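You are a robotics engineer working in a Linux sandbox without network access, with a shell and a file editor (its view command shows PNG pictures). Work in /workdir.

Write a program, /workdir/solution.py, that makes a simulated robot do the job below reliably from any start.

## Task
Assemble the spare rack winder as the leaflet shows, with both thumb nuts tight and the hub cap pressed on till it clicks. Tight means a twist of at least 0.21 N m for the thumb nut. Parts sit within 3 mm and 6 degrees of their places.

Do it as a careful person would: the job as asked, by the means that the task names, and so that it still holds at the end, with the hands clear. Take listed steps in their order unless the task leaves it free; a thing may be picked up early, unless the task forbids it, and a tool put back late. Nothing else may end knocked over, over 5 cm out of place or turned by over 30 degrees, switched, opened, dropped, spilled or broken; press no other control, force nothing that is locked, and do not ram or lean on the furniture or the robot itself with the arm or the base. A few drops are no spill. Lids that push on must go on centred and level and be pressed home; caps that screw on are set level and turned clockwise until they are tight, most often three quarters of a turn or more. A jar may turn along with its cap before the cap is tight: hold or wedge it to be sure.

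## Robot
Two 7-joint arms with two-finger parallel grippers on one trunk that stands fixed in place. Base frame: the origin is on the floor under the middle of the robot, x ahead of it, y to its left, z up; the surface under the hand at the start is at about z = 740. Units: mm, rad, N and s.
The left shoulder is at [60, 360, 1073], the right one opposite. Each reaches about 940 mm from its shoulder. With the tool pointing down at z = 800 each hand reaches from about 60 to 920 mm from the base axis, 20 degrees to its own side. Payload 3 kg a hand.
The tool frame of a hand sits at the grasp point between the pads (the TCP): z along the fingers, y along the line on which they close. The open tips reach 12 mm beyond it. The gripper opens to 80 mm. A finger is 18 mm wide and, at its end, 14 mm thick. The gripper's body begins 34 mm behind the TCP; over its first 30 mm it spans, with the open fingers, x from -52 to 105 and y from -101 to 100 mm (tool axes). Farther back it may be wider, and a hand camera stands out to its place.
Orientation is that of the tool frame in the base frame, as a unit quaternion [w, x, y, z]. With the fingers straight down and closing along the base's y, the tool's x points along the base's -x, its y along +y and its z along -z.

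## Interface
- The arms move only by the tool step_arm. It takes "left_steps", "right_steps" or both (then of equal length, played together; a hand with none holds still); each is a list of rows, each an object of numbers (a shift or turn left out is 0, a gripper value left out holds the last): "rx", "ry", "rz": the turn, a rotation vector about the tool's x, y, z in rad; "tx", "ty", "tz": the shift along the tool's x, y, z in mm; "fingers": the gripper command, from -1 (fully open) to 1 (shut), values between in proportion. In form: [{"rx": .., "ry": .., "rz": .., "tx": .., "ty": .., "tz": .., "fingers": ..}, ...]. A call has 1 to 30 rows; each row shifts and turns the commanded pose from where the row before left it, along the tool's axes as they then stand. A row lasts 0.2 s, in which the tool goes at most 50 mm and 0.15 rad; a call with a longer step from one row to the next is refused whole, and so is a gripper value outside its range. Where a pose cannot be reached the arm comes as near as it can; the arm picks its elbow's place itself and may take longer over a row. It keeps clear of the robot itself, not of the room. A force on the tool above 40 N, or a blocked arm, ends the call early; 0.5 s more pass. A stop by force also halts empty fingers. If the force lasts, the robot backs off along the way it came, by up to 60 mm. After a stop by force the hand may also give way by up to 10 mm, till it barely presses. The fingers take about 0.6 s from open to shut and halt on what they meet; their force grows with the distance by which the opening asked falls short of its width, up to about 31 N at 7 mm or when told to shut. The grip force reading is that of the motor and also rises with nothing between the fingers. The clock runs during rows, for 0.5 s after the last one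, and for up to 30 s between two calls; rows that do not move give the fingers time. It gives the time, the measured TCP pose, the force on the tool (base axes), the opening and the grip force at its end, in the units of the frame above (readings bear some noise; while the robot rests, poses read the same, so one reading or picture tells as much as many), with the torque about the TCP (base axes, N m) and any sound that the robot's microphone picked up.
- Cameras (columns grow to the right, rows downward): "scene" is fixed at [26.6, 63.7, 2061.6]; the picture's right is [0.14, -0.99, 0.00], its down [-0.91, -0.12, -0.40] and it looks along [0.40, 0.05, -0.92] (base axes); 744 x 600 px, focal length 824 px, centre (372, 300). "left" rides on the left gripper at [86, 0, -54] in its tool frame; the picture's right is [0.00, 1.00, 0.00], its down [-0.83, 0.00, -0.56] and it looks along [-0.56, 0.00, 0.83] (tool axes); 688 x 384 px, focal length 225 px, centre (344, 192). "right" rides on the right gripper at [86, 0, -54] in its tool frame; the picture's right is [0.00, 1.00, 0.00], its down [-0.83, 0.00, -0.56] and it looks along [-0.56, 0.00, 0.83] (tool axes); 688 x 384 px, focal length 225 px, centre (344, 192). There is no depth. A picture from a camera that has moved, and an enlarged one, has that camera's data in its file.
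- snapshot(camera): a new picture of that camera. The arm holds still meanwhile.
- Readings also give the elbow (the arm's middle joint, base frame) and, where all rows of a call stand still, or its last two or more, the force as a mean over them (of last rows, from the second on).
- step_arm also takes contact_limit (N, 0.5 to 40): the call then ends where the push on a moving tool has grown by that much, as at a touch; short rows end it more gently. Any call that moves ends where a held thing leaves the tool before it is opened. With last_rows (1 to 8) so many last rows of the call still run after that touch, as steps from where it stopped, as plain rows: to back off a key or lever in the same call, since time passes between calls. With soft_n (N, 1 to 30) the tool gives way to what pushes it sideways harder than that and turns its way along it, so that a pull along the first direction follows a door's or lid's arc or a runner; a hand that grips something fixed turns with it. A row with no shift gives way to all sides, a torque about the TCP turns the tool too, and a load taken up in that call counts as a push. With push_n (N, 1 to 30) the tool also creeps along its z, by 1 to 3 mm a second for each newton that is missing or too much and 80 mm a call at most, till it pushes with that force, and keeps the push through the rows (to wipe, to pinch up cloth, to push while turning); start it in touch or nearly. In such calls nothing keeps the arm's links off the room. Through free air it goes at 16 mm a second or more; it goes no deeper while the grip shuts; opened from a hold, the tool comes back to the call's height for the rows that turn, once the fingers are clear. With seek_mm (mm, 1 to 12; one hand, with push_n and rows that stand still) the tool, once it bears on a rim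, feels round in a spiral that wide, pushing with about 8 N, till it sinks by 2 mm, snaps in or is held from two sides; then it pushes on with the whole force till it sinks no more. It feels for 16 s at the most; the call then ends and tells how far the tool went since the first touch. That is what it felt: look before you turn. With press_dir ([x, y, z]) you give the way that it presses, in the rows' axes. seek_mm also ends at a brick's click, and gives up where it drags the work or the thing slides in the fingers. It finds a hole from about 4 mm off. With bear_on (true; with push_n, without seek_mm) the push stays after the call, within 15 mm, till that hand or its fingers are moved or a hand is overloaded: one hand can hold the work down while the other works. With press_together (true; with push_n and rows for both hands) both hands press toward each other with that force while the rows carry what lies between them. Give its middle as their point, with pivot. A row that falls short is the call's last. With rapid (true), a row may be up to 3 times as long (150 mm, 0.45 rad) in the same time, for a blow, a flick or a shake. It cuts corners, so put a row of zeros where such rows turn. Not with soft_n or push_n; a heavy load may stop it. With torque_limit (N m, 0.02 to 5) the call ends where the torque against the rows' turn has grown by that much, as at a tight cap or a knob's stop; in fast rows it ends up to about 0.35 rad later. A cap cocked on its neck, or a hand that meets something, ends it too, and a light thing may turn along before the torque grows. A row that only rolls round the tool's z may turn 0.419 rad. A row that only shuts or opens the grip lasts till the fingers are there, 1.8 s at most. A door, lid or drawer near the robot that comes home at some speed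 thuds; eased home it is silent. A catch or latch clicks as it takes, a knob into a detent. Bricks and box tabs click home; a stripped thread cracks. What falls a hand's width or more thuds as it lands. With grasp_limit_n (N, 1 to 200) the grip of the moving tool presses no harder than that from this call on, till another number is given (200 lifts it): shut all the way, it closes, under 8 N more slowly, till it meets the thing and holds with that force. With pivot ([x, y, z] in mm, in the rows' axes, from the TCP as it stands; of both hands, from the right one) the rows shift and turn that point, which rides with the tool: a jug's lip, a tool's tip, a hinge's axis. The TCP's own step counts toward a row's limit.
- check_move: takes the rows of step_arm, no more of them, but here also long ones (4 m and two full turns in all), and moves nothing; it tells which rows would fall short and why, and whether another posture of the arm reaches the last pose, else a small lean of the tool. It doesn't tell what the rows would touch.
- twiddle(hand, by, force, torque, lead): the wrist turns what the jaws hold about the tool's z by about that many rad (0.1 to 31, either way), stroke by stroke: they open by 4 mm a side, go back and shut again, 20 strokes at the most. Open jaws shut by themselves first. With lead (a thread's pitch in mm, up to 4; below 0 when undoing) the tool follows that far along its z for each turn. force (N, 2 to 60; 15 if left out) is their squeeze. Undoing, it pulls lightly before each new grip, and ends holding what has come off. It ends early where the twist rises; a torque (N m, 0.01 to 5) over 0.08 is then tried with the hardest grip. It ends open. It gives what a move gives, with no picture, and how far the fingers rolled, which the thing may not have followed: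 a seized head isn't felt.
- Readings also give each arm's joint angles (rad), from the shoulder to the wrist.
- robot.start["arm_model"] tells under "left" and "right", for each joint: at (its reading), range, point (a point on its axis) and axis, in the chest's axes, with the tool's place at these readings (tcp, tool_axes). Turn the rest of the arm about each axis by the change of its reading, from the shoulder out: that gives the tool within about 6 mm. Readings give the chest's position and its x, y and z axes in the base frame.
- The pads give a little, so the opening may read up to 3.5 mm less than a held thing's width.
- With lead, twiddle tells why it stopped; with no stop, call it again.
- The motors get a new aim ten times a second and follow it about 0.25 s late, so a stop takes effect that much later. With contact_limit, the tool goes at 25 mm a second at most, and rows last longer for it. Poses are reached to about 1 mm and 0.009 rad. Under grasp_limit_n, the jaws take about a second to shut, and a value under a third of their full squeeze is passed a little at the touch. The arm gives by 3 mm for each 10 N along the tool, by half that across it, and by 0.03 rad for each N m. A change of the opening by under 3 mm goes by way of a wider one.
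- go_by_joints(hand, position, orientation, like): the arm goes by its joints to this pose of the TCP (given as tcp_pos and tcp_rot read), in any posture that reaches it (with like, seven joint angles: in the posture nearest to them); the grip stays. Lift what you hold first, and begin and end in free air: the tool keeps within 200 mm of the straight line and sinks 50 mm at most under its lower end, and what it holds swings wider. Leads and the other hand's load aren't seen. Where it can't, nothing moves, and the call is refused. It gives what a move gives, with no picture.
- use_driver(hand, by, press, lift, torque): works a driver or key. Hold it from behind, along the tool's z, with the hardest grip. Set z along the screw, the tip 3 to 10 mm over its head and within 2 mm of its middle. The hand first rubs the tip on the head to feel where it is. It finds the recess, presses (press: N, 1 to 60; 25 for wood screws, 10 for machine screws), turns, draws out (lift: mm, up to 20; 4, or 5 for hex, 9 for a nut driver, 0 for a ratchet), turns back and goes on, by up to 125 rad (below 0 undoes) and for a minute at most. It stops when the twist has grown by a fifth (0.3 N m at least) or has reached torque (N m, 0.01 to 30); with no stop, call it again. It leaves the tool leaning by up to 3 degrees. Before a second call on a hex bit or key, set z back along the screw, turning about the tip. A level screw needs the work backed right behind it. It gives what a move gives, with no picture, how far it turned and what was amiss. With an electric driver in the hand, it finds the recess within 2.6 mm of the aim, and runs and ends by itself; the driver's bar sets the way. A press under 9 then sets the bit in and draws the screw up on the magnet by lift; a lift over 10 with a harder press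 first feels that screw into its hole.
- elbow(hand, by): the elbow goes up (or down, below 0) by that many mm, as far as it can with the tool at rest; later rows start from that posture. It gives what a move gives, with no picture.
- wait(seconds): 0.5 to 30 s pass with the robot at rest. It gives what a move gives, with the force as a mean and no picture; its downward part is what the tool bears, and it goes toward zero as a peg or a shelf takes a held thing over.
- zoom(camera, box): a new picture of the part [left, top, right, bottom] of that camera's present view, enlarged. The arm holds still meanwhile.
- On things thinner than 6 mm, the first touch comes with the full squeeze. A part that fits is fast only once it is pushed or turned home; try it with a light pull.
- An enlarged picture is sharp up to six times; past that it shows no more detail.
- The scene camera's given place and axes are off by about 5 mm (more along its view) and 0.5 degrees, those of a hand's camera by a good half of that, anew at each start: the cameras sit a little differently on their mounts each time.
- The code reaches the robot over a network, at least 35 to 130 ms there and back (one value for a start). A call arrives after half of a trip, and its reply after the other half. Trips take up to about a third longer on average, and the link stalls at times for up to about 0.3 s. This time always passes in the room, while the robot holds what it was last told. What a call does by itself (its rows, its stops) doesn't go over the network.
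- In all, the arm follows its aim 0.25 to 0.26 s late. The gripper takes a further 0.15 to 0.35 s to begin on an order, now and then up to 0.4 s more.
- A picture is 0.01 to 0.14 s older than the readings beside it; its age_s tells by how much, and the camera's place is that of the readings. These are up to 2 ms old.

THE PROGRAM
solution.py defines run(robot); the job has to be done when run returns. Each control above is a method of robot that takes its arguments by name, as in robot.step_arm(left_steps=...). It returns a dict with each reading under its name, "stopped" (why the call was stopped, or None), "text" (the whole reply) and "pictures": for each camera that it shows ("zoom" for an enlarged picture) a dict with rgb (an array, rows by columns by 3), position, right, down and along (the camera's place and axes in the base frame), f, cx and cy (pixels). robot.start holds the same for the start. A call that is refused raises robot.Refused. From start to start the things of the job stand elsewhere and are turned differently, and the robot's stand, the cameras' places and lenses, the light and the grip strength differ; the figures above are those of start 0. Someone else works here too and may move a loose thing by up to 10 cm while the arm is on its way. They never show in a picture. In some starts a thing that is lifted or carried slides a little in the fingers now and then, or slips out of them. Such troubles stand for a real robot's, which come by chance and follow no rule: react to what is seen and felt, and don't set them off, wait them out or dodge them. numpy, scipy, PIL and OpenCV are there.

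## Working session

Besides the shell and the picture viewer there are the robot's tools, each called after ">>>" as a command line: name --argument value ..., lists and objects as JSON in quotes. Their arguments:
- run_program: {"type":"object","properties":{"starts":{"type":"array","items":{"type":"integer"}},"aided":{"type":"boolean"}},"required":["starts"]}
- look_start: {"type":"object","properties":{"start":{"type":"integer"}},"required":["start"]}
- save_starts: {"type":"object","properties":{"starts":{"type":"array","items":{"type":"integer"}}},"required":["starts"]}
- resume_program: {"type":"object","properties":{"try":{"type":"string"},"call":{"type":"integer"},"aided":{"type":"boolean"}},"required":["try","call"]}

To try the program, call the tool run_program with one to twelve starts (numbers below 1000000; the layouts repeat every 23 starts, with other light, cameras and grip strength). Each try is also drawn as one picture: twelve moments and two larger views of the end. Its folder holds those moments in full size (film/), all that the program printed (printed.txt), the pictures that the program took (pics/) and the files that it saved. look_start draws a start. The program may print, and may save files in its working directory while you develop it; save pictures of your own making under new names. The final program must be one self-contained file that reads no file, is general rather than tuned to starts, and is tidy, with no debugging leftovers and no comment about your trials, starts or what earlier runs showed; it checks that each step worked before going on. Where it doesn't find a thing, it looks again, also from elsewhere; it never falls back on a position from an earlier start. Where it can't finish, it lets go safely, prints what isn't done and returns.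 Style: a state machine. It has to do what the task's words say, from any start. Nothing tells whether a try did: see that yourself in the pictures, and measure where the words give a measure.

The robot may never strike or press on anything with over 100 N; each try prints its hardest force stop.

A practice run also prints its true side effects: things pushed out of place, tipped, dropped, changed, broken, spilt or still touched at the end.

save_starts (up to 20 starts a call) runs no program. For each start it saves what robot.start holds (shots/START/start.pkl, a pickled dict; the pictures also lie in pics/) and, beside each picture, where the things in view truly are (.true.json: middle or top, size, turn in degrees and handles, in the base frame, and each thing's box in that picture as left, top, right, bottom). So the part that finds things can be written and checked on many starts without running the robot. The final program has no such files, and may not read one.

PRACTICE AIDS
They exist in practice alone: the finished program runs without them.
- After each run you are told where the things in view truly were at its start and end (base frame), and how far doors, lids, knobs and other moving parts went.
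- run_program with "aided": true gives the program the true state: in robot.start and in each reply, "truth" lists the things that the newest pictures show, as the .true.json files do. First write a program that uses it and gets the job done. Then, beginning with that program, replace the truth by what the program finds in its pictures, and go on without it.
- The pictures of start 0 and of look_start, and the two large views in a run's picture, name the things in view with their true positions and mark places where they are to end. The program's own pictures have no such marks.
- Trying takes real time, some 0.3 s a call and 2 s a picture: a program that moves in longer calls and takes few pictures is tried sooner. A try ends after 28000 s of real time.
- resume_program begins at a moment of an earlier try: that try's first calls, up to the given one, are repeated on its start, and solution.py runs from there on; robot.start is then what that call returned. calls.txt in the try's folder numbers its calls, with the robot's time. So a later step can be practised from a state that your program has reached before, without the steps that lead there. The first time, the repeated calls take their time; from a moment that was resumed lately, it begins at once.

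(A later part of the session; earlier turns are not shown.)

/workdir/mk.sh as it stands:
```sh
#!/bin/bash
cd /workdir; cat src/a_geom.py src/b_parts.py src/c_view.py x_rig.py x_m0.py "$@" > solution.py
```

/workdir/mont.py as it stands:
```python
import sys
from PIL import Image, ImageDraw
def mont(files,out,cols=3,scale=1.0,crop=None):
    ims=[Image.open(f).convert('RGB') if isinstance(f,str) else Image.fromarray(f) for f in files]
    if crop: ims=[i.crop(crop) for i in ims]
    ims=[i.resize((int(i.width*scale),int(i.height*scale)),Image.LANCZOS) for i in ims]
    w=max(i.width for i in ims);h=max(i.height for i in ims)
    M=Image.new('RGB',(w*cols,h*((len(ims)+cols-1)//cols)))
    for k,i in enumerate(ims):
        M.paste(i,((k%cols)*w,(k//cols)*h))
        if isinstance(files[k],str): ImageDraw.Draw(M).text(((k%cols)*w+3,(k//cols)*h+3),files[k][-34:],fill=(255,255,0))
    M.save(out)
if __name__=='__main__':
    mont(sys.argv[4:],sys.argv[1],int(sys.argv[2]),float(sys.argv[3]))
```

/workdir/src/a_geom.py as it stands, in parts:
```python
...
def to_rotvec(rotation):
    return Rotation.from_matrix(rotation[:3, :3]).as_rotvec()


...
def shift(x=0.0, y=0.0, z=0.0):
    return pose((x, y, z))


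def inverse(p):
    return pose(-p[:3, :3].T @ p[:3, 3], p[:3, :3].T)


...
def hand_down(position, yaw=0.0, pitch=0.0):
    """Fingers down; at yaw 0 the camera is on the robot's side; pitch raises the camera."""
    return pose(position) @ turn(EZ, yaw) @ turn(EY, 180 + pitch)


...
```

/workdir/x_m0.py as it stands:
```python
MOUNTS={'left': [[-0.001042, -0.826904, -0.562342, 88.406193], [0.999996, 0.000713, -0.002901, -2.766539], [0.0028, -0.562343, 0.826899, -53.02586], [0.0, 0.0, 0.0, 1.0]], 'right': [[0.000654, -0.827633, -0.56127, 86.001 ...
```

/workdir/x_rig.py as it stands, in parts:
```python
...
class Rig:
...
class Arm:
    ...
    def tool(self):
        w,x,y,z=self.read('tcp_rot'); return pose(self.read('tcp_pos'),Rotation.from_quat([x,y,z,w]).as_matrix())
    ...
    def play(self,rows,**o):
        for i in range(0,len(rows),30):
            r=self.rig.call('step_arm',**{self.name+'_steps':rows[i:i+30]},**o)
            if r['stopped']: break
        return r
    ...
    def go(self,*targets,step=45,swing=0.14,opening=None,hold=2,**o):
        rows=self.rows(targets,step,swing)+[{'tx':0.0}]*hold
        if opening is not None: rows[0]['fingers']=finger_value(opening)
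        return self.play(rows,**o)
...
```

```bash
cd /workdir; cut -c1-700 runs/008_start0/printed.txt | head -75 | cut -c1-330; head -c 2500 runs/008_start0/printed.txt
```

```text
{'stopped': None, 'text': 'left hand would fall short: row 2 (row 2: the arm is stretched; short by 392.0 mm and 0.0 rad; no clear posture reaches the last pose from here)', 'left hand would fall short': 'row 2 (row 2: the arm is stretched; short by 392.0 mm and 0.0 rad; no clear posture reaches the last pose from here)', 'pictu
{'stopped': None, 'text': 'left hand would fall short: row 3 (row 3: joint 2, 7 at its end (1 is at the shoulder); short by 1.0 mm and 0.209 rad; another posture of the arm reaches the last pose)', 'left hand would fall short': 'row 3 (row 3: joint 2, 7 at its end (1 is at the shoulder); short by 1.0 mm and 0.209 rad; another po
{'stopped': None, 'text': 'every row is in reach', 'every row is in reach': '', 'pictures': {}}
===== ratchet
found [484.17 225.4  740.16] tilt [0. 0.] yaw 2.8 0.686237439299485
  settle 3 [0.17 0.   0.26] [ 0. -0.  0.]
down left t 17.7 p [483.9 225.1 764.6] F [-1.  -0.4 -0.4] T [ 0.01  0.03 -0.03] op 40.1 0.0  {}
grip left t 18.9 p [483.9 225.1 764.7] F [-0.4 -0.4  0.4] T [0.02 0.   0.03] op 0.1 24.2  {}
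lift left t 20.1 p [483.9 226.1 793.6] F [ 0.5 -0.2 -0.4] T [ 0.    0.03 -0.04] op 0.1 24.0  {}
in hand [0.58 0.14 0.67] tilt [0.39 0.42] yaw 18.7 0.010979152627938537
in hand [1.78 0.13 0.9 ] tilt [-2.03 -0.76] yaw 22.4 -0.008641605478242387
  settle 3 [ 0.11  0.4  -0.46] [ 0.  0. -0.]
insert 53.5 left t 30.0 p [616.5  44.1 856.3] F [-0.2 -0.2  0. ] T [ 0.02 -0.02 -0.01] op 0.1 24.3 stopped in row 6 (left hand): the force on the tool changed by as much as was asked; the commanded pose now lies on the row's line, as far along as the tool got {}
   bottom at [ 0.79 -0.6  92.76]
clock: 30.0
left_tcp_pos: [616.5, 44.1, 856.3]
left_tcp_rot: [0.0, 0.0, 1.0, 0.0]
left_force: [-0.2, -0.2, 0.0]
left_wrist_torque: [0.02, -0.02, -0.01]
left_opening: 0.1
left_grip_force: 24.3
left_joint angles: [0.342, 0.565, 0.185, 1.864, -0.148, 0.726, 0.613]
left_elbow: [279.2, 263.6, 1295.8]
right_tcp_pos: [451.3, -448.4, 1001.5]
right_tcp_rot: [0.0, 0.0, 1.0, 0.0]
right_force: [-0.5, -0.3, -0
release left t 31.4 p [616.5  44.  856.2] F [ 0.7  0.3 -0.3] T [0.   0.01 0.01] op 29.8 0.1  {}
up left t 33.0 p [615.9  43.8 900.8] F [-0.6 -0.2 -1.1] T [ 0.   -0.02 -0.01] op 29.8 0.0  {}
===== pawl
found [710.85  57.18 739.54] tilt [0. 0.] yaw 91.2 0.85180124284365
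  settle 3 [-0.45  0.08  0.94] [-0.36  0.14 -0.32]
down left t 49.1 p [710.5  58.  764.4] F [ 0.7  0.3 -0.9] T [-0.02 -0.03 -0.01] op 35.8 0.0  {}
grip left t 50.3 p [710.5  58.  764.5] F [-0.7  0.6 -0.1] T [-0.01 -0.02 -0.01] op 12.3 30.8  {}
lift left t 51.5 p [711.2  56.8 792. ] F [-1.1 -0.5  0.3] T [0.02 0.   0.05] op 12.3 31.2  {}
in hand [0.6  0.79 0.46] tilt [ 0.56 -1.37] yaw -1.9 0.8327984779676688
in hand [0.8  0.65 0.37] tilt [ 0.53 -1.63] yaw -2.3 0.8729312526990975
  settle 3 [-0.74 -0.46 -0.61] [ 0.06 -0.35  0.26]
insert 22.5 left t 61.7 p [588.1  19.9 773.3] F [0.3 0.9 0.3] T [0.05 0.   0.02] op 12.3 31.2 stopped in row 8 (left hand): the force on the tool changed by as much as was asked; the commanded pose now lies on the row's line, as far along as the tool got {}
   bottom at [ 0.03 -0.25  8.81]
clock: 61.7
left_tcp_pos: [588.1, 19.9, 773.3]
left_tcp_rot: [0.127, -0.001, 0.992, 0.0]
left_force: [0.3, 0.9, 0.3]
left_wrist_torque: [0.05, 0.0, 0.02]
left_opening: 12.3
left_grip_force: 31.2
left_joint angles: [0.6, 0.672, -0.045, 2.014, -0.428, 0.264, 0.974]
left_elbow: [279.8, 216.4, 1270.9]
right_tcp_pos: [451.3, -448.3, 1001.5]
right_tcp_rot: [0.0, 0.0, 1.0, 0.0]
right_force: [0.7, -0.5, -
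release left t 62.9 p [588.1  19.9 773.3] F [-0.2  0.3  0.6] T [-0.06 -0.01 -0.03] op 24.5 0.0  {}
up left t 65.2 p [587.9  20.4 900.2] F [-0.6 -0.7  0.2] T [-0.03 -0.01  0.01] op 24.5 0.0  {}
===== drum1
found [461.35  91.2  740.19] tilt [0. 0.] yaw -0.2 0.8649136209774408
  settle 3 [0.55 0.4  0.39] [ 0.   -0.    0.41]
down left t 81.4 p [461.5  91.  753.9] F [-0.9 -0.4 -0.5] T [-0.04 -0.01 -0.01] op 75.9 0.1  {}
grip left t 83.1 p [461.4  91.1 754. ] F [0.2 0.  0.1] T [ 0.03  0.01 -0.02] op 52.6 30.4  {}
lift left t 84.5 p [461.3  91.6 784.4] F [ 0.4 -0.3 -1. ] T [ 0.02 -0.01  0.01] op 52.2 30.2  {}
in hand [ 0.2  -0.08 -0.71] tilt [-0.03 -0.27] yaw 0.1 0.7511197774073793
in hand [ 0.3   0.04 -0.79] tilt [-0.18 -0.45] yaw 0.1 0.6288630604338871
  settle 3 [-0.05 -0.06 -0.51] [-0.4   0.08  0.02]
insert 35.7 left t 95.1 p [617.9  89.9 782.9] F [-0.1  1.7 -0.2] T [0.04 0.03 0.  ] op 52.2 30.3  {}
   bottom at [ 0.15 -0.08 28.41]
release left t 96.3 p [618.   89.8 783.1] F [ 0.2 -0.4 -0.5] T [-0.03 -0.01  0.02] op 64.3 0.0  {}
up left t 98.5 p [618.4  89.3 901. ] F [ 0.1  0.4 -0.5] T [ 0.   -0.03 -0.02] op 64.3 0.1  {}
===== drum2
found [582.77 420.32 748.96] tilt [0. 0.] yaw -0.0 0.8055255715540115
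  settle 3 [-0.33  0.52 -1.04] [ 0.1   0.06 -0.  ]
down left t 118.4 p [583.1 421.5 762.6] F [ 0.  -0.2  0.7] T [ 0.01 -0.01 -0.01] op 76.2 0.1  {}
grip left t 120.1 p [583.1 421.3 762.5] F [0.6 0.2 0.3] T [-0.02  0.    0.01] op 53.3 31.4  {}
lift left t 121.5 p [582.2 420.9 792.5] F [-0.1 -0.3 -0.9] T [-0.03  0.    0.01] op 53.3 31.1  {}
in hand [-0.17  0.21  0.03] tilt [-0.15 -0.25] yaw -0.1 0.7037331221603079
in hand [-0.08  0.42 -0.15] tilt [-0.13 -0.36] yaw -0.4 0.6315192349855003
  settle 3 [ 0.04  0.18 -0.21] [-0.12  0.02 -0.08]
{'stopped': None, 'text': 'left hand would fall short: row 2 (row 2: the arm is stretched; short by 392.0 mm and 0.0 rad; no clear posture reaches the last pose from here)', 'left hand would fall short': 'row 2 (row 2: the arm is stretched; short by 392.0 mm and 0.0 rad; no clear posture reaches the last pose from here)', 'pictures': {}}
{'stopped': None, 'text': 'left hand would fall short: row 3 (row 3: joint 2, 7 at its end (1 is at the shoulder); short by 1.0 mm and 0.209 rad; another posture of the arm reaches the last pose)', 'left hand would fall short': 'row 3 (row 3: joint 2, 7 at its end (1 is at the shoulder); short by 1.0 mm and 0.209 rad; another posture of the arm reaches the last pose)', 'pictures': {}}
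{'stopped': None, 'text': 'every row is in reach', 'every row is in reach': '', 'pictures': {}}
===== ratchet
found [484.17 225.4  740.16] tilt [0. 0.] yaw 2.8 0.686237439299485
  settle 3 [0.17 0.   0.26] [ 0. -0.  0.]
down left t 17.7 p [483.9 225.1 764.6] F [-1.  -0.4 -0.4] T [ 0.01  0.03 -0.03] op 40.1 0.0  {}
grip left t 18.9 p [483.9 225.1 764.7] F [-0.4 -0.4  0.4] T [0.02 0.   0.03] op 0.1 24.2  {}
lift left t 20.1 p [483.9 226.1 793.6] F [ 0.5 -0.2 -0.4] T [ 0.    0.03 -0.04] op 0.1 24.0  {}
in hand [0.58 0.14 0.67] tilt [0.39 0.42] yaw 18.7 0.010979152627938537
in hand [1.78 0.13 0.9 ] tilt [-2.03 -0.76] yaw 22.4 -0.008641605478242387
  settle 3 [ 0.11  0.4  -0.46] [ 0.  0. -0.]
insert 53.5 left t 30.0 p [616.5  44.1 856.3] F [-0.2 -0.2  0. ] T [ 0.02 -0.02 -0.01] op 0.1 24.3 stopped in row 6 (left hand): the force on the tool changed by as much as was asked; the commanded pose now lies on the row's line, as far along as the tool got {}
   bottom at [ 0.79 -0.6  92.76]
clock: 30.0
left_tcp_pos: [616.5, 44.1, 856.3]
left_tcp_rot: [0.0, 0.0, 1.0, 0.0]
left_force: [-0.2, -0.2, 0.0]
left_wrist_torque: [0.02, -0.02, -0.01]
left_opening: 0.1
left_grip_force: 24.3
left_joint angles: [0.342, 0.565, 0.185, 1.864, -0.148, 0.726, 0.613]
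left_elbow: [279.2, 263.6, 1295.8]
right_tcp_pos: [451.3, -448.4, 1001.5]
right_tcp_rot: [0.0, 0.0, 1.0, 0.0]
right_force: [-0.5, -0.3, -0
release left t 31.4 p [616.5  44.  856.2] F [ 0.7  0.3 -0.3] T [0.   0.01 0.01] op 29.8 0.1  {}
up left t 33.0 p [615.9  43.8 900.8] F [-0.6 -0.2 -1.1] T [ 0.   -0.02 -0.01] op 29.8 0.0  {}
===== pawl
found [710.85  57.18 739.54] tilt [0. 0.] yaw 91.2 0.85180124284365
  settle 3 [-0.45  0.08  0.94] [-0.36  0.14 -0.32]
down left t 49.1 p [710.5  58.  764.4] F [ 0.7  0.3 -0.9] 
```

```bash
cd /workdir/runs/008_start0 && python3 ../../mont.py ../../v/a.png 4 0.62 my_ratchet_c.png my_ratchet_d.png my_after0.png my_pawl_c.png my_pawl_d.png my_after1.png my_drum1_c.png my_drum1_d.png my_large_d.png my_after4.png my_small_d.png my_after5.png
```

```text
(no output)
```

View /workdir/v/a.png

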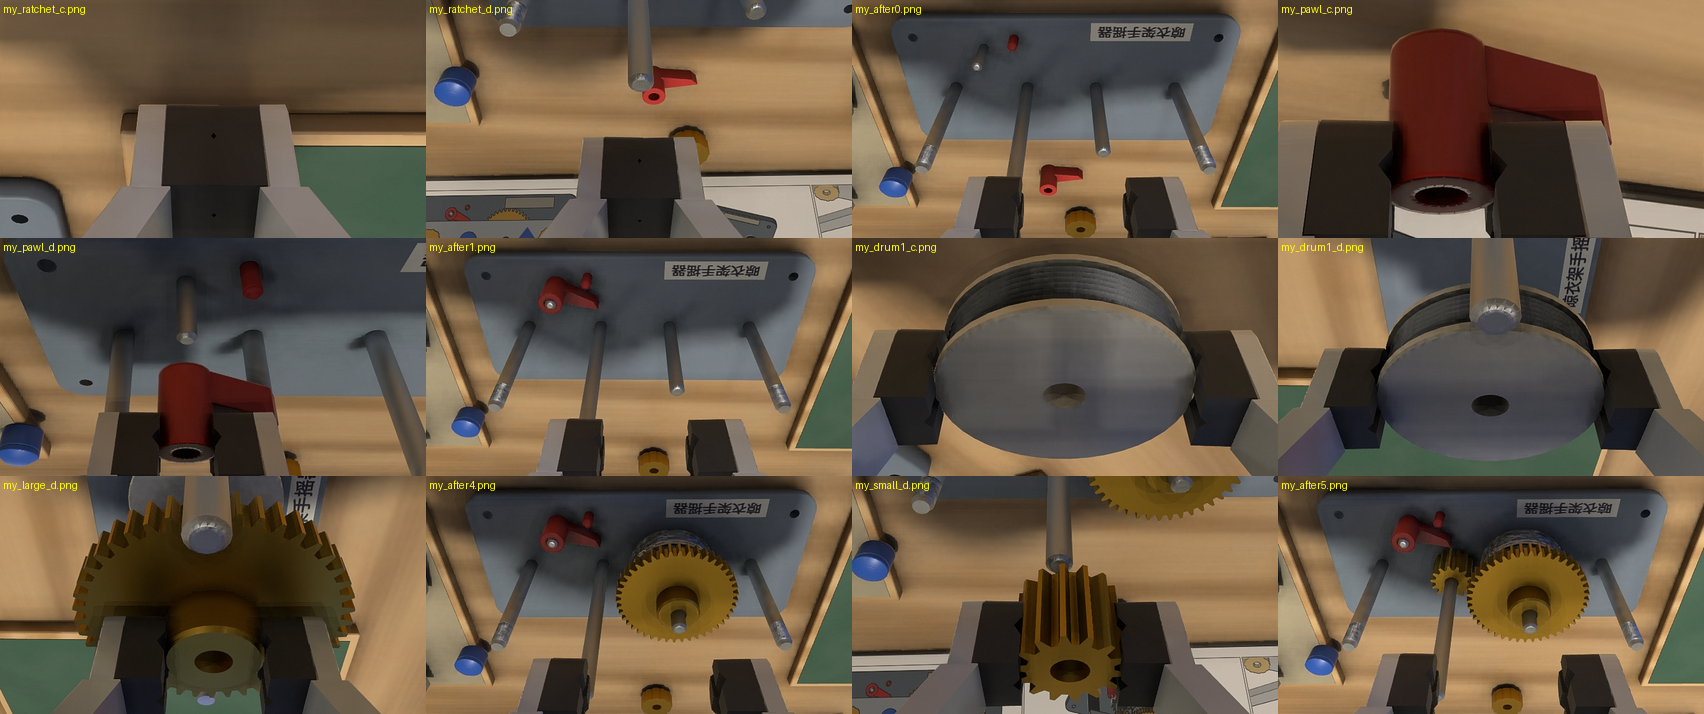

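```bash
cd /workdir && sed -n 76,80p runs/008_start0/printed.txt | cut -c1-250; tail -5 runs/008_start0/calls.txt; cat > x2.py <<'E'
def run(robot):
    rig=Rig(robot); L=Arm(rig,'left',MOUNTS['left']); R=Arm(rig,'right',MOUNTS['right'])
    R.go(hand_down((450,-450,1000)))
    rng=np.random.default_rng(robot.start['clock'].__hash__()+int(robot.start['left_tcp_pos'][0]))
    a=L
    def err(T): return np.r_[a.tool[:3,3]-T[:3,3],np.degrees(to_rotvec(a.tool@inverse(T)))]
    for k in range(6):
        T=hand_down((rng.uniform(450,720),rng.uniform(0,350),930),rng.uniform(-60,60))
        a.go(shift(0,0,30)@T); print('--',T[:3,3]); print('arrive ',err(shift(0,0,30)@T))
        if k%3==0:
            for i in range(2): a.play([{'tx':0.0}]*3); print(' still ',err(shift(0,0,30)@T))
            aim=shift(0,0,30)@T
            for i in range(6):
                a.play([{'tx':0.4}]+[{'tx':0.0}]); aim=aim@shift(0.4,0,0); print(' +0.4x ',err(aim))
            for i in range(6):
                a.play([{'ty':0.4}]+[{'tx':0.0}]); aim=aim@shift(0,0.4,0); print(' +0.4y ',err(aim))
        elif k%3==1:
            for i in range(6):
                a.play([{'tz':2.5}]*2+[{'tx':0.0}]); print(' open  ',err(shift(0,0,25-5*i)@T))
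        else:
            for i in range(6):
                a.go(shift(0,0,25-5*i)@T,step=2.5,hold=1); print(' closed',err(shift(0,0,25-5*i)@T))
            for i in range(5):
                a.go(T,hold=1); print(' settle',err(T))
E
./mk.sh x2.py
```

```text
insert 35.0 left t 130.7 p [618.4  91.1 818. ] F [0.  0.  0.5] T [ 0.   -0.03  0.02] op 53.3 30.5 stopped in row 3 (left hand): the force on the tool changed by as much as was asked; the commanded pose now lies on the row's line, as far along as the 
   bottom at [ 0.67  0.05 64.2 ]
clock: 130.7
left_tcp_pos: [618.4, 91.1, 818.0]
left_tcp_rot: [-0.002, 0.708, -0.707, -0.004]
155 206.1 s step_arm
156 207.8 s step_arm
157 209.4 s step_arm
158 210.8 s step_arm
159 210.9 s zoom
```

>>> run_program --starts '[0,24]'

```text
start 0: the program ran to its end; ended at 83 s after 69 calls; force stops 0; side effects: none; picture: runs/009_start0/film.png
truly, at the start (base frame, mm): wire drum middle [583.0, 420.0, 756.0], turned -90.0 degrees; wire drum middle [462.0, 91.0, 747.0], turned -70.0 degrees; large gear middle [438.0, 378.0, 749.0], turned 172.0 degrees; ratchet wheel middle [485.0, 225.0, 753.0], turned -115.0 degrees; small gear middle [667.0, 339.0, 759.0], turned 50.0 degrees; pawl middle [710.0, 68.0, 750.0], turned -88.0 degrees; spacer sleeve middle [500.0, -20.0, 764.0], turned 40.0 degrees; spacer sleeve middle [489.0, -82.0, 764.0], turned -28.0 degrees; cover plate middle [713.0, -190.0, 761.0], turned -90.0 degrees; crank handle middle [590.0, -113.0, 758.0], turned -101.0 degrees; thumb nut middle [773.0, 84.0, 747.0], turned 169.0 degrees; thumb nut middle [440.0, -170.0, 747.0], turned -66.0 degrees; hub cap middle [707.0, -63.0, 757.0], turned 68.0 degrees; beige parts board middle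 [643.0, -190.0, 755.0], turned -90.0 degrees; green parts board middle [643.0, 330.0, 744.0], turned -90.0 degrees; winder wall plate middle [618.0, 70.0, 792.0], turned -90.0 degrees
truly, at the end (base frame, mm): wire drum middle [583.0, 420.0, 756.0], turned -90.0 degrees; wire drum middle [462.0, 91.0, 747.0], turned -70.0 degrees; large gear middle [438.0, 378.0, 749.0], turned 172.0 degrees; ratchet wheel middle [485.0, 225.0, 753.0], turned -115.0 degrees; small gear middle [667.0, 339.0, 759.0], turned 50.0 degrees; pawl middle [710.0, 68.0, 750.0], turned -88.0 degrees; spacer sleeve middle [500.0, -20.0, 764.0], turned 40.0 degrees; spacer sleeve middle [489.0, -82.0, 764.0], turned -28.0 degrees; cover plate middle [713.0, -190.0, 761.0], turned -90.0 degrees; crank handle middle [590.0, -113.0, 758.0], turned -101.0 degrees; thumb nut middle [773.0, 84.0, 747.0], turned 169.0 degrees; thumb nut middle [440.0, -170.0, 747.0], turned -66.0 degrees; hub cap middle [707.0, -63.0, 757.0], turned 68.0 degrees; green parts board middle [643.0, 330.0, 744.0], turned -90.0 degrees; winder wall plate middle [618.0, 70.0, 792.0], turned -90.0 degrees; yellow t-shirt middle [706.0, -434.0, 776.0]
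    0.08]
 open   [ 0.01  0.34 -0.5  -0.    0.    0.08]
 open   [ 1.11  0.44 -0.5  -0.    0.    0.08]
 open   [ 0.91  0.44  0.5  -0.    0.    0.21]
 open   [ 1.41 -0.66 -0.6  -0.    0.    0.08]
 open   [ 0.51 -0.76 -0.7  -0.    0.    0.21]
 open   [ 0.61  0.24 -1.4  -0.    0.    0.21]
-- [561.97 219.87 930.  ]
arrive  [ 0.13 -0.67  1.6  -0.   -0.34 -0.23]
 closed [-0.47  1.03 -0.2  -0.11  0.11 -0.11]
 closed [ 0.03 -0.57 -0.5  -0.11  0.11  0.35]
 closed [-0.07  0.53  0.8  -0.11  0.11 -0.23]
 closed [ 0.33 -0.47 -0.8   0.46 -0.34 -0.11]
 closed [-0.37  0.03  0.3  -0.11  0.11  0.35]
 closed [-0.67  0.13 -0.3  -0.11  0.11 -0.23]
 settle [ 0.63  0.13  0.1  -0.11  0.11 -0.23]
 settle [-0.67  0.13  0.   -0.   -0.34  0.35]
 settle [ 0.03  0.33  0.5  -0.11  0.11 -0.23]
 settle [ 0.33 -0.97 -0.3   0.23  0.11  0.23]
 settle [0.03 0.73 0.   0.23 0.11 0.23]
-- [701.55  94.11 930.  ]
arrive  [-1.15 -1.41  0.6  -0.06 -0.15 -0.3 ]
 still  [-1.25 -1.21  0.6  -0.06 -0.15 -0.3 ]
 still  [-1.25 -1.31  0.6  -0.06 -0.15 -0.3 ]
 +0.4x  [-0.96 -1.03  0.6  -0.06 -0.15 -0.3 ]
 +0.4x  [-0.47 -0.76  1.6  -0.06 -0.15 -0.3 ]
 +0.4x  [-1.48 -0.68  1.6  -0.06 -0.15 -0.3 ]
 +0.4x  [-1.1  -0.4   1.6  -0.06 -0.15 -0.3 ]
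 +0.4x  [-0.41 -1.12  1.8  -0.06 -0.15 -0.3 ]
 +0.4x  [-0.62 -0.74  0.9  -0.06 -0.15 -0.3 ]
 +0.4y  [-0.34 -1.03  0.8  -0.06 -0.15 -0.3 ]
 +0.4y  [-0.07 -1.32  0.8  -0.06 -0.15 -0.3 ]
 +0.4y  [-0.89 -0.7   1.   -0.06 -0.15 -0.3 ]
 +0.4y  [-0.61 -0.99  1.   -0.06 -0.15 -0.3 ]
 +0.4y  [-0.33 -1.28  1.   -0.06 -0.15 -0.3 ]
 +0.4y  [-0.15 -1.47  2.   -0.06 -0.15 -0.3 ]
-- [500.43  94.09 930.  ]
arrive  [-1.83 -0.19  1.   -0.11 -0.12  0.14]
 open   [-1.13  0.01 -0.6  -0.11 -0.01  0.14]
 open   [-1.03 -0.29 -0.6  -0.11 -0.01  0.14]
 open   [-0.23  0.11 -1.4  -0.11 -0.01  0.14]
 open   [-1.23  0.61 -1.2  -0.11 -0.12  0.14]
 open   [-0.13  1.01 -1.3  -0.11 -0.01  0.14]
 open   [-0.03  0.81 -0.9  -0.11 -0.12  0.14]
-- [619.01 232.09 930.  ]
arrive  [ 0.39 -0.29  0.3  -0.18  0.18 -0.42]
 closed [ 0.29  0.51 -0.4  -0.03 -0.25  0.2 ]
 closed [-0.71 -0.09 -0.9   0.32  0.11  0.2 ]
 closed [ 0.49  0.31  0.6  -0.25  0.03  0.2 ]
 closed [-1.31 -0.09 -0.4   0.22  0.08 -0.42]
 closed [ 0.89 -0.19 -0.1  -0.25  0.03  0.2 ]
 closed [-0.01 -0.79  0.1   0.22  0.08 -0.31]
 settle [ 0.09  0.51  0.2  -0.25  0.03  0.2 ]
 settle [-0.21 -0.29  0.1   0.26 -0.4   0.2 ]
 settle [-0.21  0.61  0.3  -0.15  0.07 -0.16]
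 settle [ 0.19 -0.79  0.   -0.11 -0.04 -0.27]
 settle [ 0.19 -0.59  0.    0.22  0.08  0.2 ]

start 24: the program ran to its end; ended at 81 s after 69 calls; force stops 0; side effects: none; picture: runs/009_start24/film.png
truly, at the start (base frame, mm): wire drum middle [426.0, 211.0, 747.0], turned 41.0 degrees; wire drum middle [743.0, 91.0, 747.0], turned -104.0 degrees; large gear middle [865.0, 330.0, 749.0], turned -19.0 degrees; ratchet wheel middle [494.0, 33.0, 753.0], turned 166.0 degrees; small gear middle [577.0, 207.0, 759.0], turned -5.0 degrees; pawl middle [391.0, 386.0, 750.0], turned 36.0 degrees; spacer sleeve middle [380.0, -226.0, 764.0], turned -119.0 degrees; spacer sleeve middle [835.0, -302.0, 764.0], turned -142.0 degrees; cover plate middle [713.0, -240.0, 761.0], turned -90.0 degrees; crank handle middle [756.0, -120.0, 755.0], turned 148.0 degrees; thumb nut middle [444.0, -241.0, 747.0], turned -98.0 degrees; thumb nut middle [516.0, 89.0, 747.0], turned 17.0 degrees; hub cap middle [579.0, -344.0, 757.0], turned 46.0 degrees; green parts board middle [631.0, 274.0, 744.0], turned -91.0 degrees; winder wall plate middle [618.0, 20.0, 792.0], turned -90.0 degrees; beige parts board middle [643.0, -240.0, 755.0], turned -90.0 degrees
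truly, at the end (base frame, mm): wire drum middle [426.0, 211.0, 747.0], turned 41.0 degrees; wire drum middle [743.0, 91.0, 747.0], turned -104.0 degrees; large gear middle [865.0, 330.0, 749.0], turned -19.0 degrees; ratchet wheel middle [494.0, 33.0, 753.0], turned 166.0 degrees; small gear middle [577.0, 207.0, 759.0], turned -5.0 degrees; pawl middle [391.0, 386.0, 750.0], turned 36.0 degrees; spacer sleeve middle [380.0, -226.0, 764.0], turned -119.0 degrees; spacer sleeve middle [835.0, -302.0, 764.0], turned -142.0 degrees; cover plate middle [713.0, -240.0, 761.0], turned -90.0 degrees; crank handle middle [756.0, -120.0, 755.0], turned 148.0 degrees; thumb nut middle [444.0, -241.0, 747.0], turned -98.0 degrees; thumb nut middle [516.0, 89.0, 747.0], turned 17.0 degrees; hub cap middle [579.0, -344.0, 757.0], turned 46.0 degrees; winder wall plate middle [618.0, 20.0, 792.0], turned -90.0 degrees; green parts board middle [631.0, 274.0, 744.0], turned -91.0 degrees; winder leaflet middle [893.0, 20.0, 873.0], turned -90.0 degrees
04]
 open   [ 0.59 -1.3   0.5   0.12  0.3  -0.04]
 open   [ 0.09 -0.5   0.8   0.12  0.3  -0.04]
 open   [ 0.79 -0.    1.    0.12  0.3  -0.04]
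 open   [-0.31 -0.    0.6   0.12  0.3  -0.04]
 open   [ 0.09 -0.6   0.4   0.12  0.3  -0.04]
 open   [-0.31 -0.4  -0.3   0.12  0.3  -0.04]
-- [574.4  226.91 930.  ]
arrive  [ 0.6   0.49  0.   -0.02 -0.26  0.21]
 closed [ 0.4  -0.71  0.1  -0.26  0.02 -0.26]
 closed [-0.7  -0.31  0.5   0.19  0.45  0.21]
 closed [ 0.7   0.29  0.1  -0.08 -0.4  -0.26]
 closed [-0.3  -0.31 -0.6  -0.26  0.02  0.21]
 closed [-0.6  -0.41 -0.2   0.45 -0.19  0.21]
 closed [-0.4  -0.11  1.   -0.15  0.06 -0.26]
 settle [-0.4  -0.21  1.1  -0.15  0.06 -0.26]
 settle [ 0.4   0.29 -0.2  -0.15  0.06  0.21]
 settle [ 0.3  -0.11 -0.2   0.4  -0.08  0.25]
 settle [-0.2   0.89  0.9  -0.26  0.02 -0.26]
 settle [ 0.5  -0.11 -1.3   0.13  0.3   0.25]
-- [693.36 138.06 930.  ]
arrive  [ 1.24 -2.86 -2.1   0.19 -0.31 -0.16]
 still  [ 1.14 -2.76 -2.1   0.19 -0.31 -0.16]
 still  [ 1.14 -2.76 -2.1   0.19 -0.31 -0.16]
 +0.4x  [ 1.09 -1.67 -1.    0.19 -0.31 -0.16]
 +0.4x  [-0.15 -1.19  0.    0.19 -0.31 -0.16]
 +0.4x  [ 0.21 -1.   -0.1   0.19 -0.31 -0.16]
 +0.4x  [-0.64 -0.42  0.    0.19 -0.31 -0.16]
 +0.4x  [-0.38 -0.24 -0.1   0.19 -0.31 -0.16]
 +0.4x  [-1.03 -0.65  0.    0.19 -0.31 -0.16]
 +0.4y  [-1.25 -0.21  0.9   0.19 -0.31 -0.16]
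 +0.4y  [-0.96 -0.76 -0.3   0.19 -0.31 -0.16]
 +0.4y  [-1.48 -0.22  0.1   0.19 -0.31 -0.16]
 +0.4y  [-1.29 -0.67  0.    0.19 -0.31 -0.16]
 +0.4y  [-1.31 -0.03 -0.1   0.19 -0.31 -0.16]
 +0.4y  [-1.23 -0.38 -0.2   0.19 -0.31 -0.16]
-- [453.96  78.71 930.  ]
arrive  [ 0.24  0.29 -0.6  -0.3  -0.16 -0.  ]
 open   [ 0.24  0.49  0.5  -0.3  -0.16 -0.1 ]
 open   [ 0.04  1.19  1.2  -0.3  -0.16 -0.  ]
 open   [ 0.24 -0.11  0.9  -0.36 -0.06 -0.  ]
 open   [ 0.14 -0.11  1.1  -0.3  -0.16 -0.  ]
 open   [ 0.64 -0.51  0.7  -0.3  -0.16 -0.  ]
 open   [ 0.54 -0.61  0.9  -0.3  -0.16 -0.  ]
-- [593.04  94.74 930.  ]
arrive  [-1.04 -1.04 -1.1   0.09  0.14  0.03]
 closed [-0.24  1.26  1.    0.09  0.14  0.03]
 closed [ 0.66  0.26  0.   -0.22 -0.05  0.03]
 closed [ 0.96  0.06 -0.5   0.17  0.27  0.03]
 closed [-0.44  0.16  0.1  -0.01 -0.47  0.14]
 closed [-0.24 -0.14 -0.7   0.09  0.14 -0.31]
 closed [-0.24 -0.14  1.5   0.09  0.14 -0.31]
 settle [-0.34 -0.14 -0.7  -0.42 -0.21  0.28]
 settle [ 0.26  0.76 -0.5   0.09  0.14  0.28]
 settle [-0.54  0.26  0.2   0.09  0.14 -0.31]
 settle [-0.04 -0.54  0.5   0.09  0.14  0.28]
 settle [ 0.56 -0.04 -0.5  -0.15 -0.38 -0.08]
```

```bash
cd /workdir && paste runs/009_start0/printed.txt runs/009_start24/printed.txt | expand -t 56
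```

```text
-- [482.75 130.41 930.  ]                               -- [650.58  11.86 930.  ]
arrive  [-0.15 -0.31  0.5   0.15  0.21  0.02]           arrive  [-1.48  0.74  0.    0.1  -0.06  0.01]
 still  [-0.15 -0.21  0.5   0.15  0.21  0.02]            still  [-1.58  0.84  0.1  -0.06 -0.1   0.01]
 still  [-0.15 -0.21  0.5   0.15  0.21  0.02]            still  [-1.58  0.94  0.1  -0.06 -0.1   0.01]
 +0.4x  [0.08 0.11 0.5  0.15 0.21 0.02]                  +0.4x  [-0.57  0.3   0.2  -0.06 -0.1   0.01]
 +0.4x  [ 0.61 -0.66  0.5   0.15  0.21  0.02]            +0.4x  [-0.36 -0.04  0.2  -0.06 -0.1   0.01]
 +0.4x  [ 0.84 -0.33  0.6   0.15  0.21  0.02]            +0.4x  [-0.56  0.51  0.4  -0.06 -0.1   0.01]
 +0.4x  [0.07 0.1  0.5  0.15 0.21 0.02]                  +0.4x  [-0.45  0.17  0.3  -0.06 -0.1   0.01]
 +0.4x  [0.29 0.53 0.4  0.15 0.21 0.02]                  +0.4x  [-0.24 -0.27 -0.8  -0.06 -0.1   0.01]
 +0.4x  [0.52 0.85 0.4  0.15 0.21 0.02]                  +0.4x  [-0.63  0.39 -0.6  -0.06 -0.1   0.01]
 +0.4y  [-0.05  0.32  0.5   0.15  0.21  0.02]            +0.4y  [-0.07  0.48 -0.9  -0.06 -0.1   0.01]
 +0.4y  [0.28 0.09 0.4  0.15 0.21 0.02]                  +0.4y  [-1.12 -0.43 -0.5  -0.06 -0.1   0.01]
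 +0.4y  [ 0.61 -0.13  0.4   0.15  0.21  0.02]            +0.4y  [ 0.04 -0.74 -0.8  -0.06 -0.1   0.01]
 +0.4y  [ 0.93 -0.26  0.4   0.15  0.21  0.02]            +0.4y  [ 0.5  -0.34  0.3  -0.06 -0.1   0.01]
 +0.4y  [ 0.36 -0.19  0.2   0.15  0.21  0.02]            +0.4y  [ 0.36  0.75  0.1  -0.06 -0.1   0.01]
 +0.4y  [-0.21 -0.52  0.4   0.15  0.21  0.02]            +0.4y  [ 0.02  0.44  0.2  -0.06 -0.1   0.01]
-- [519.69 338.16 930.  ]                               -- [474.11 196.2  930.  ]
arrive  [-0.39  0.34 -1.1  -0.    0.    0.08]           arrive  [ 1.79 -1.1  -0.1   0.12  0.3  -0.04]
 open   [ 0.01  0.34 -0.5  -0.    0.    0.08]            open   [ 0.59 -1.3   0.5   0.12  0.3  -0.04]
 open   [ 1.11  0.44 -0.5  -0.    0.    0.08]            open   [ 0.09 -0.5   0.8   0.12  0.3  -0.04]
 open   [ 0.91  0.44  0.5  -0.    0.    0.21]            open   [ 0.79 -0.    1.    0.12  0.3  -0.04]
 open   [ 1.41 -0.66 -0.6  -0.    0.    0.08]            open   [-0.31 -0.    0.6   0.12  0.3  -0.04]
 open   [ 0.51 -0.76 -0.7  -0.    0.    0.21]            open   [ 0.09 -0.6   0.4   0.12  0.3  -0.04]
 open   [ 0.61  0.24 -1.4  -0.    0.    0.21]            open   [-0.31 -0.4  -0.3   0.12  0.3  -0.04]
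-- [561.97 219.87 930.  ]                               -- [574.4  226.91 930.  ]
arrive  [ 0.13 -0.67  1.6  -0.   -0.34 -0.23]           arrive  [ 0.6   0.49  0.   -0.02 -0.26  0.21]
 closed [-0.47  1.03 -0.2  -0.11  0.11 -0.11]            closed [ 0.4  -0.71  0.1  -0.26  0.02 -0.26]
 closed [ 0.03 -0.57 -0.5  -0.11  0.11  0.35]            closed [-0.7  -0.31  0.5   0.19  0.45  0.21]
 closed [-0.07  0.53  0.8  -0.11  0.11 -0.23]            closed [ 0.7   0.29  0.1  -0.08 -0.4  -0.26]
 closed [ 0.33 -0.47 -0.8   0.46 -0.34 -0.11]            closed [-0.3  -0.31 -0.6  -0.26  0.02  0.21]
 closed [-0.37  0.03  0.3  -0.11  0.11  0.35]            closed [-0.6  -0.41 -0.2   0.45 -0.19  0.21]
 closed [-0.67  0.13 -0.3  -0.11  0.11 -0.23]            closed [-0.4  -0.11  1.   -0.15  0.06 -0.26]
 settle [ 0.63  0.13  0.1  -0.11  0.11 -0.23]            settle [-0.4  -0.21  1.1  -0.15  0.06 -0.26]
 settle [-0.67  0.13  0.   -0.   -0.34  0.35]            settle [ 0.4   0.29 -0.2  -0.15  0.06  0.21]
 settle [ 0.03  0.33  0.5  -0.11  0.11 -0.23]            settle [ 0.3  -0.11 -0.2   0.4  -0.08  0.25]
 settle [ 0.33 -0.97 -0.3   0.23  0.11  0.23]            settle [-0.2   0.89  0.9  -0.26  0.02 -0.26]
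 settle [0.03 0.73 0.   0.23 0.11 0.23]                  settle [ 0.5  -0.11 -1.3   0.13  0.3   0.25]
-- [701.55  94.11 930.  ]                               -- [693.36 138.06 930.  ]
arrive  [-1.15 -1.41  0.6  -0.06 -0.15 -0.3 ]           arrive  [ 1.24 -2.86 -2.1   0.19 -0.31 -0.16]
 still  [-1.25 -1.21  0.6  -0.06 -0.15 -0.3 ]            still  [ 1.14 -2.76 -2.1   0.19 -0.31 -0.16]
 still  [-1.25 -1.31  0.6  -0.06 -0.15 -0.3 ]            still  [ 1.14 -2.76 -2.1   0.19 -0.31 -0.16]
 +0.4x  [-0.96 -1.03  0.6  -0.06 -0.15 -0.3 ]            +0.4x  [ 1.09 -1.67 -1.    0.19 -0.31 -0.16]
 +0.4x  [-0.47 -0.76  1.6  -0.06 -0.15 -0.3 ]            +0.4x  [-0.15 -1.19  0.    0.19 -0.31 -0.16]
 +0.4x  [-1.48 -0.68  1.6  -0.06 -0.15 -0.3 ]            +0.4x  [ 0.21 -1.   -0.1   0.19 -0.31 -0.16]
 +0.4x  [-1.1  -0.4   1.6  -0.06 -0.15 -0.3 ]            +0.4x  [-0.64 -0.42  0.    0.19 -0.31 -0.16]
 +0.4x  [-0.41 -1.12  1.8  -0.06 -0.15 -0.3 ]            +0.4x  [-0.38 -0.24 -0.1   0.19 -0.31 -0.16]
 +0.4x  [-0.62 -0.74  0.9  -0.06 -0.15 -0.3 ]            +0.4x  [-1.03 -0.65  0.    0.19 -0.31 -0.16]
 +0.4y  [-0.34 -1.03  0.8  -0.06 -0.15 -0.3 ]            +0.4y  [-1.25 -0.21  0.9   0.19 -0.31 -0.16]
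 +0.4y  [-0.07 -1.32  0.8  -0.06 -0.15 -0.3 ]            +0.4y  [-0.96 -0.76 -0.3   0.19 -0.31 -0.16]
 +0.4y  [-0.89 -0.7   1.   -0.06 -0.15 -0.3 ]            +0.4y  [-1.48 -0.22  0.1   0.19 -0.31 -0.16]
 +0.4y  [-0.61 -0.99  1.   -0.06 -0.15 -0.3 ]            +0.4y  [-1.29 -0.67  0.    0.19 -0.31 -0.16]
 +0.4y  [-0.33 -1.28  1.   -0.06 -0.15 -0.3 ]            +0.4y  [-1.31 -0.03 -0.1   0.19 -0.31 -0.16]
 +0.4y  [-0.15 -1.47  2.   -0.06 -0.15 -0.3 ]            +0.4y  [-1.23 -0.38 -0.2   0.19 -0.31 -0.16]
-- [500.43  94.09 930.  ]                               -- [453.96  78.71 930.  ]
arrive  [-1.83 -0.19  1.   -0.11 -0.12  0.14]           arrive  [ 0.24  0.29 -0.6  -0.3  -0.16 -0.  ]
 open   [-1.13  0.01 -0.6  -0.11 -0.01  0.14]            open   [ 0.24  0.49  0.5  -0.3  -0.16 -0.1 ]
 open   [-1.03 -0.29 -0.6  -0.11 -0.01  0.14]            open   [ 0.04  1.19  1.2  -0.3  -0.16 -0.  ]
 open   [-0.23  0.11 -1.4  -0.11 -0.01  0.14]            open   [ 0.24 -0.11  0.9  -0.36 -0.06 -0.  ]
 open   [-1.23  0.61 -1.2  -0.11 -0.12  0.14]            open   [ 0.14 -0.11  1.1  -0.3  -0.16 -0.  ]
 open   [-0.13  1.01 -1.3  -0.11 -0.01  0.14]            open   [ 0.64 -0.51  0.7  -0.3  -0.16 -0.  ]
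 open   [-0.03  0.81 -0.9  -0.11 -0.12  0.14]            open   [ 0.54 -0.61  0.9  -0.3  -0.16 -0.  ]
-- [619.01 232.09 930.  ]                               -- [593.04  94.74 930.  ]
arrive  [ 0.39 -0.29  0.3  -0.18  0.18 -0.42]           arrive  [-1.04 -1.04 -1.1   0.09  0.14  0.03]
 closed [ 0.29  0.51 -0.4  -0.03 -0.25  0.2 ]            closed [-0.24  1.26  1.    0.09  0.14  0.03]
 closed [-0.71 -0.09 -0.9   0.32  0.11  0.2 ]            closed [ 0.66  0.26  0.   -0.22 -0.05  0.03]
 closed [ 0.49  0.31  0.6  -0.25  0.03  0.2 ]            closed [ 0.96  0.06 -0.5   0.17  0.27  0.03]
 closed [-1.31 -0.09 -0.4   0.22  0.08 -0.42]            closed [-0.44  0.16  0.1  -0.01 -0.47  0.14]
 closed [ 0.89 -0.19 -0.1  -0.25  0.03  0.2 ]            closed [-0.24 -0.14 -0.7   0.09  0.14 -0.31]
 closed [-0.01 -0.79  0.1   0.22  0.08 -0.31]            closed [-0.24 -0.14  1.5   0.09  0.14 -0.31]
 settle [ 0.09  0.51  0.2  -0.25  0.03  0.2 ]            settle [-0.34 -0.14 -0.7  -0.42 -0.21  0.28]
 settle [-0.21 -0.29  0.1   0.26 -0.4   0.2 ]            settle [ 0.26  0.76 -0.5   0.09  0.14  0.28]
 settle [-0.21  0.61  0.3  -0.15  0.07 -0.16]            settle [-0.54  0.26  0.2   0.09  0.14 -0.31]
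 settle [ 0.19 -0.79  0.   -0.11 -0.04 -0.27]            settle [-0.04 -0.54  0.5   0.09  0.14  0.28]
 settle [ 0.19 -0.59  0.    0.22  0.08  0.2 ]            settle [ 0.56 -0.04 -0.5  -0.15 -0.38 -0.08]
```

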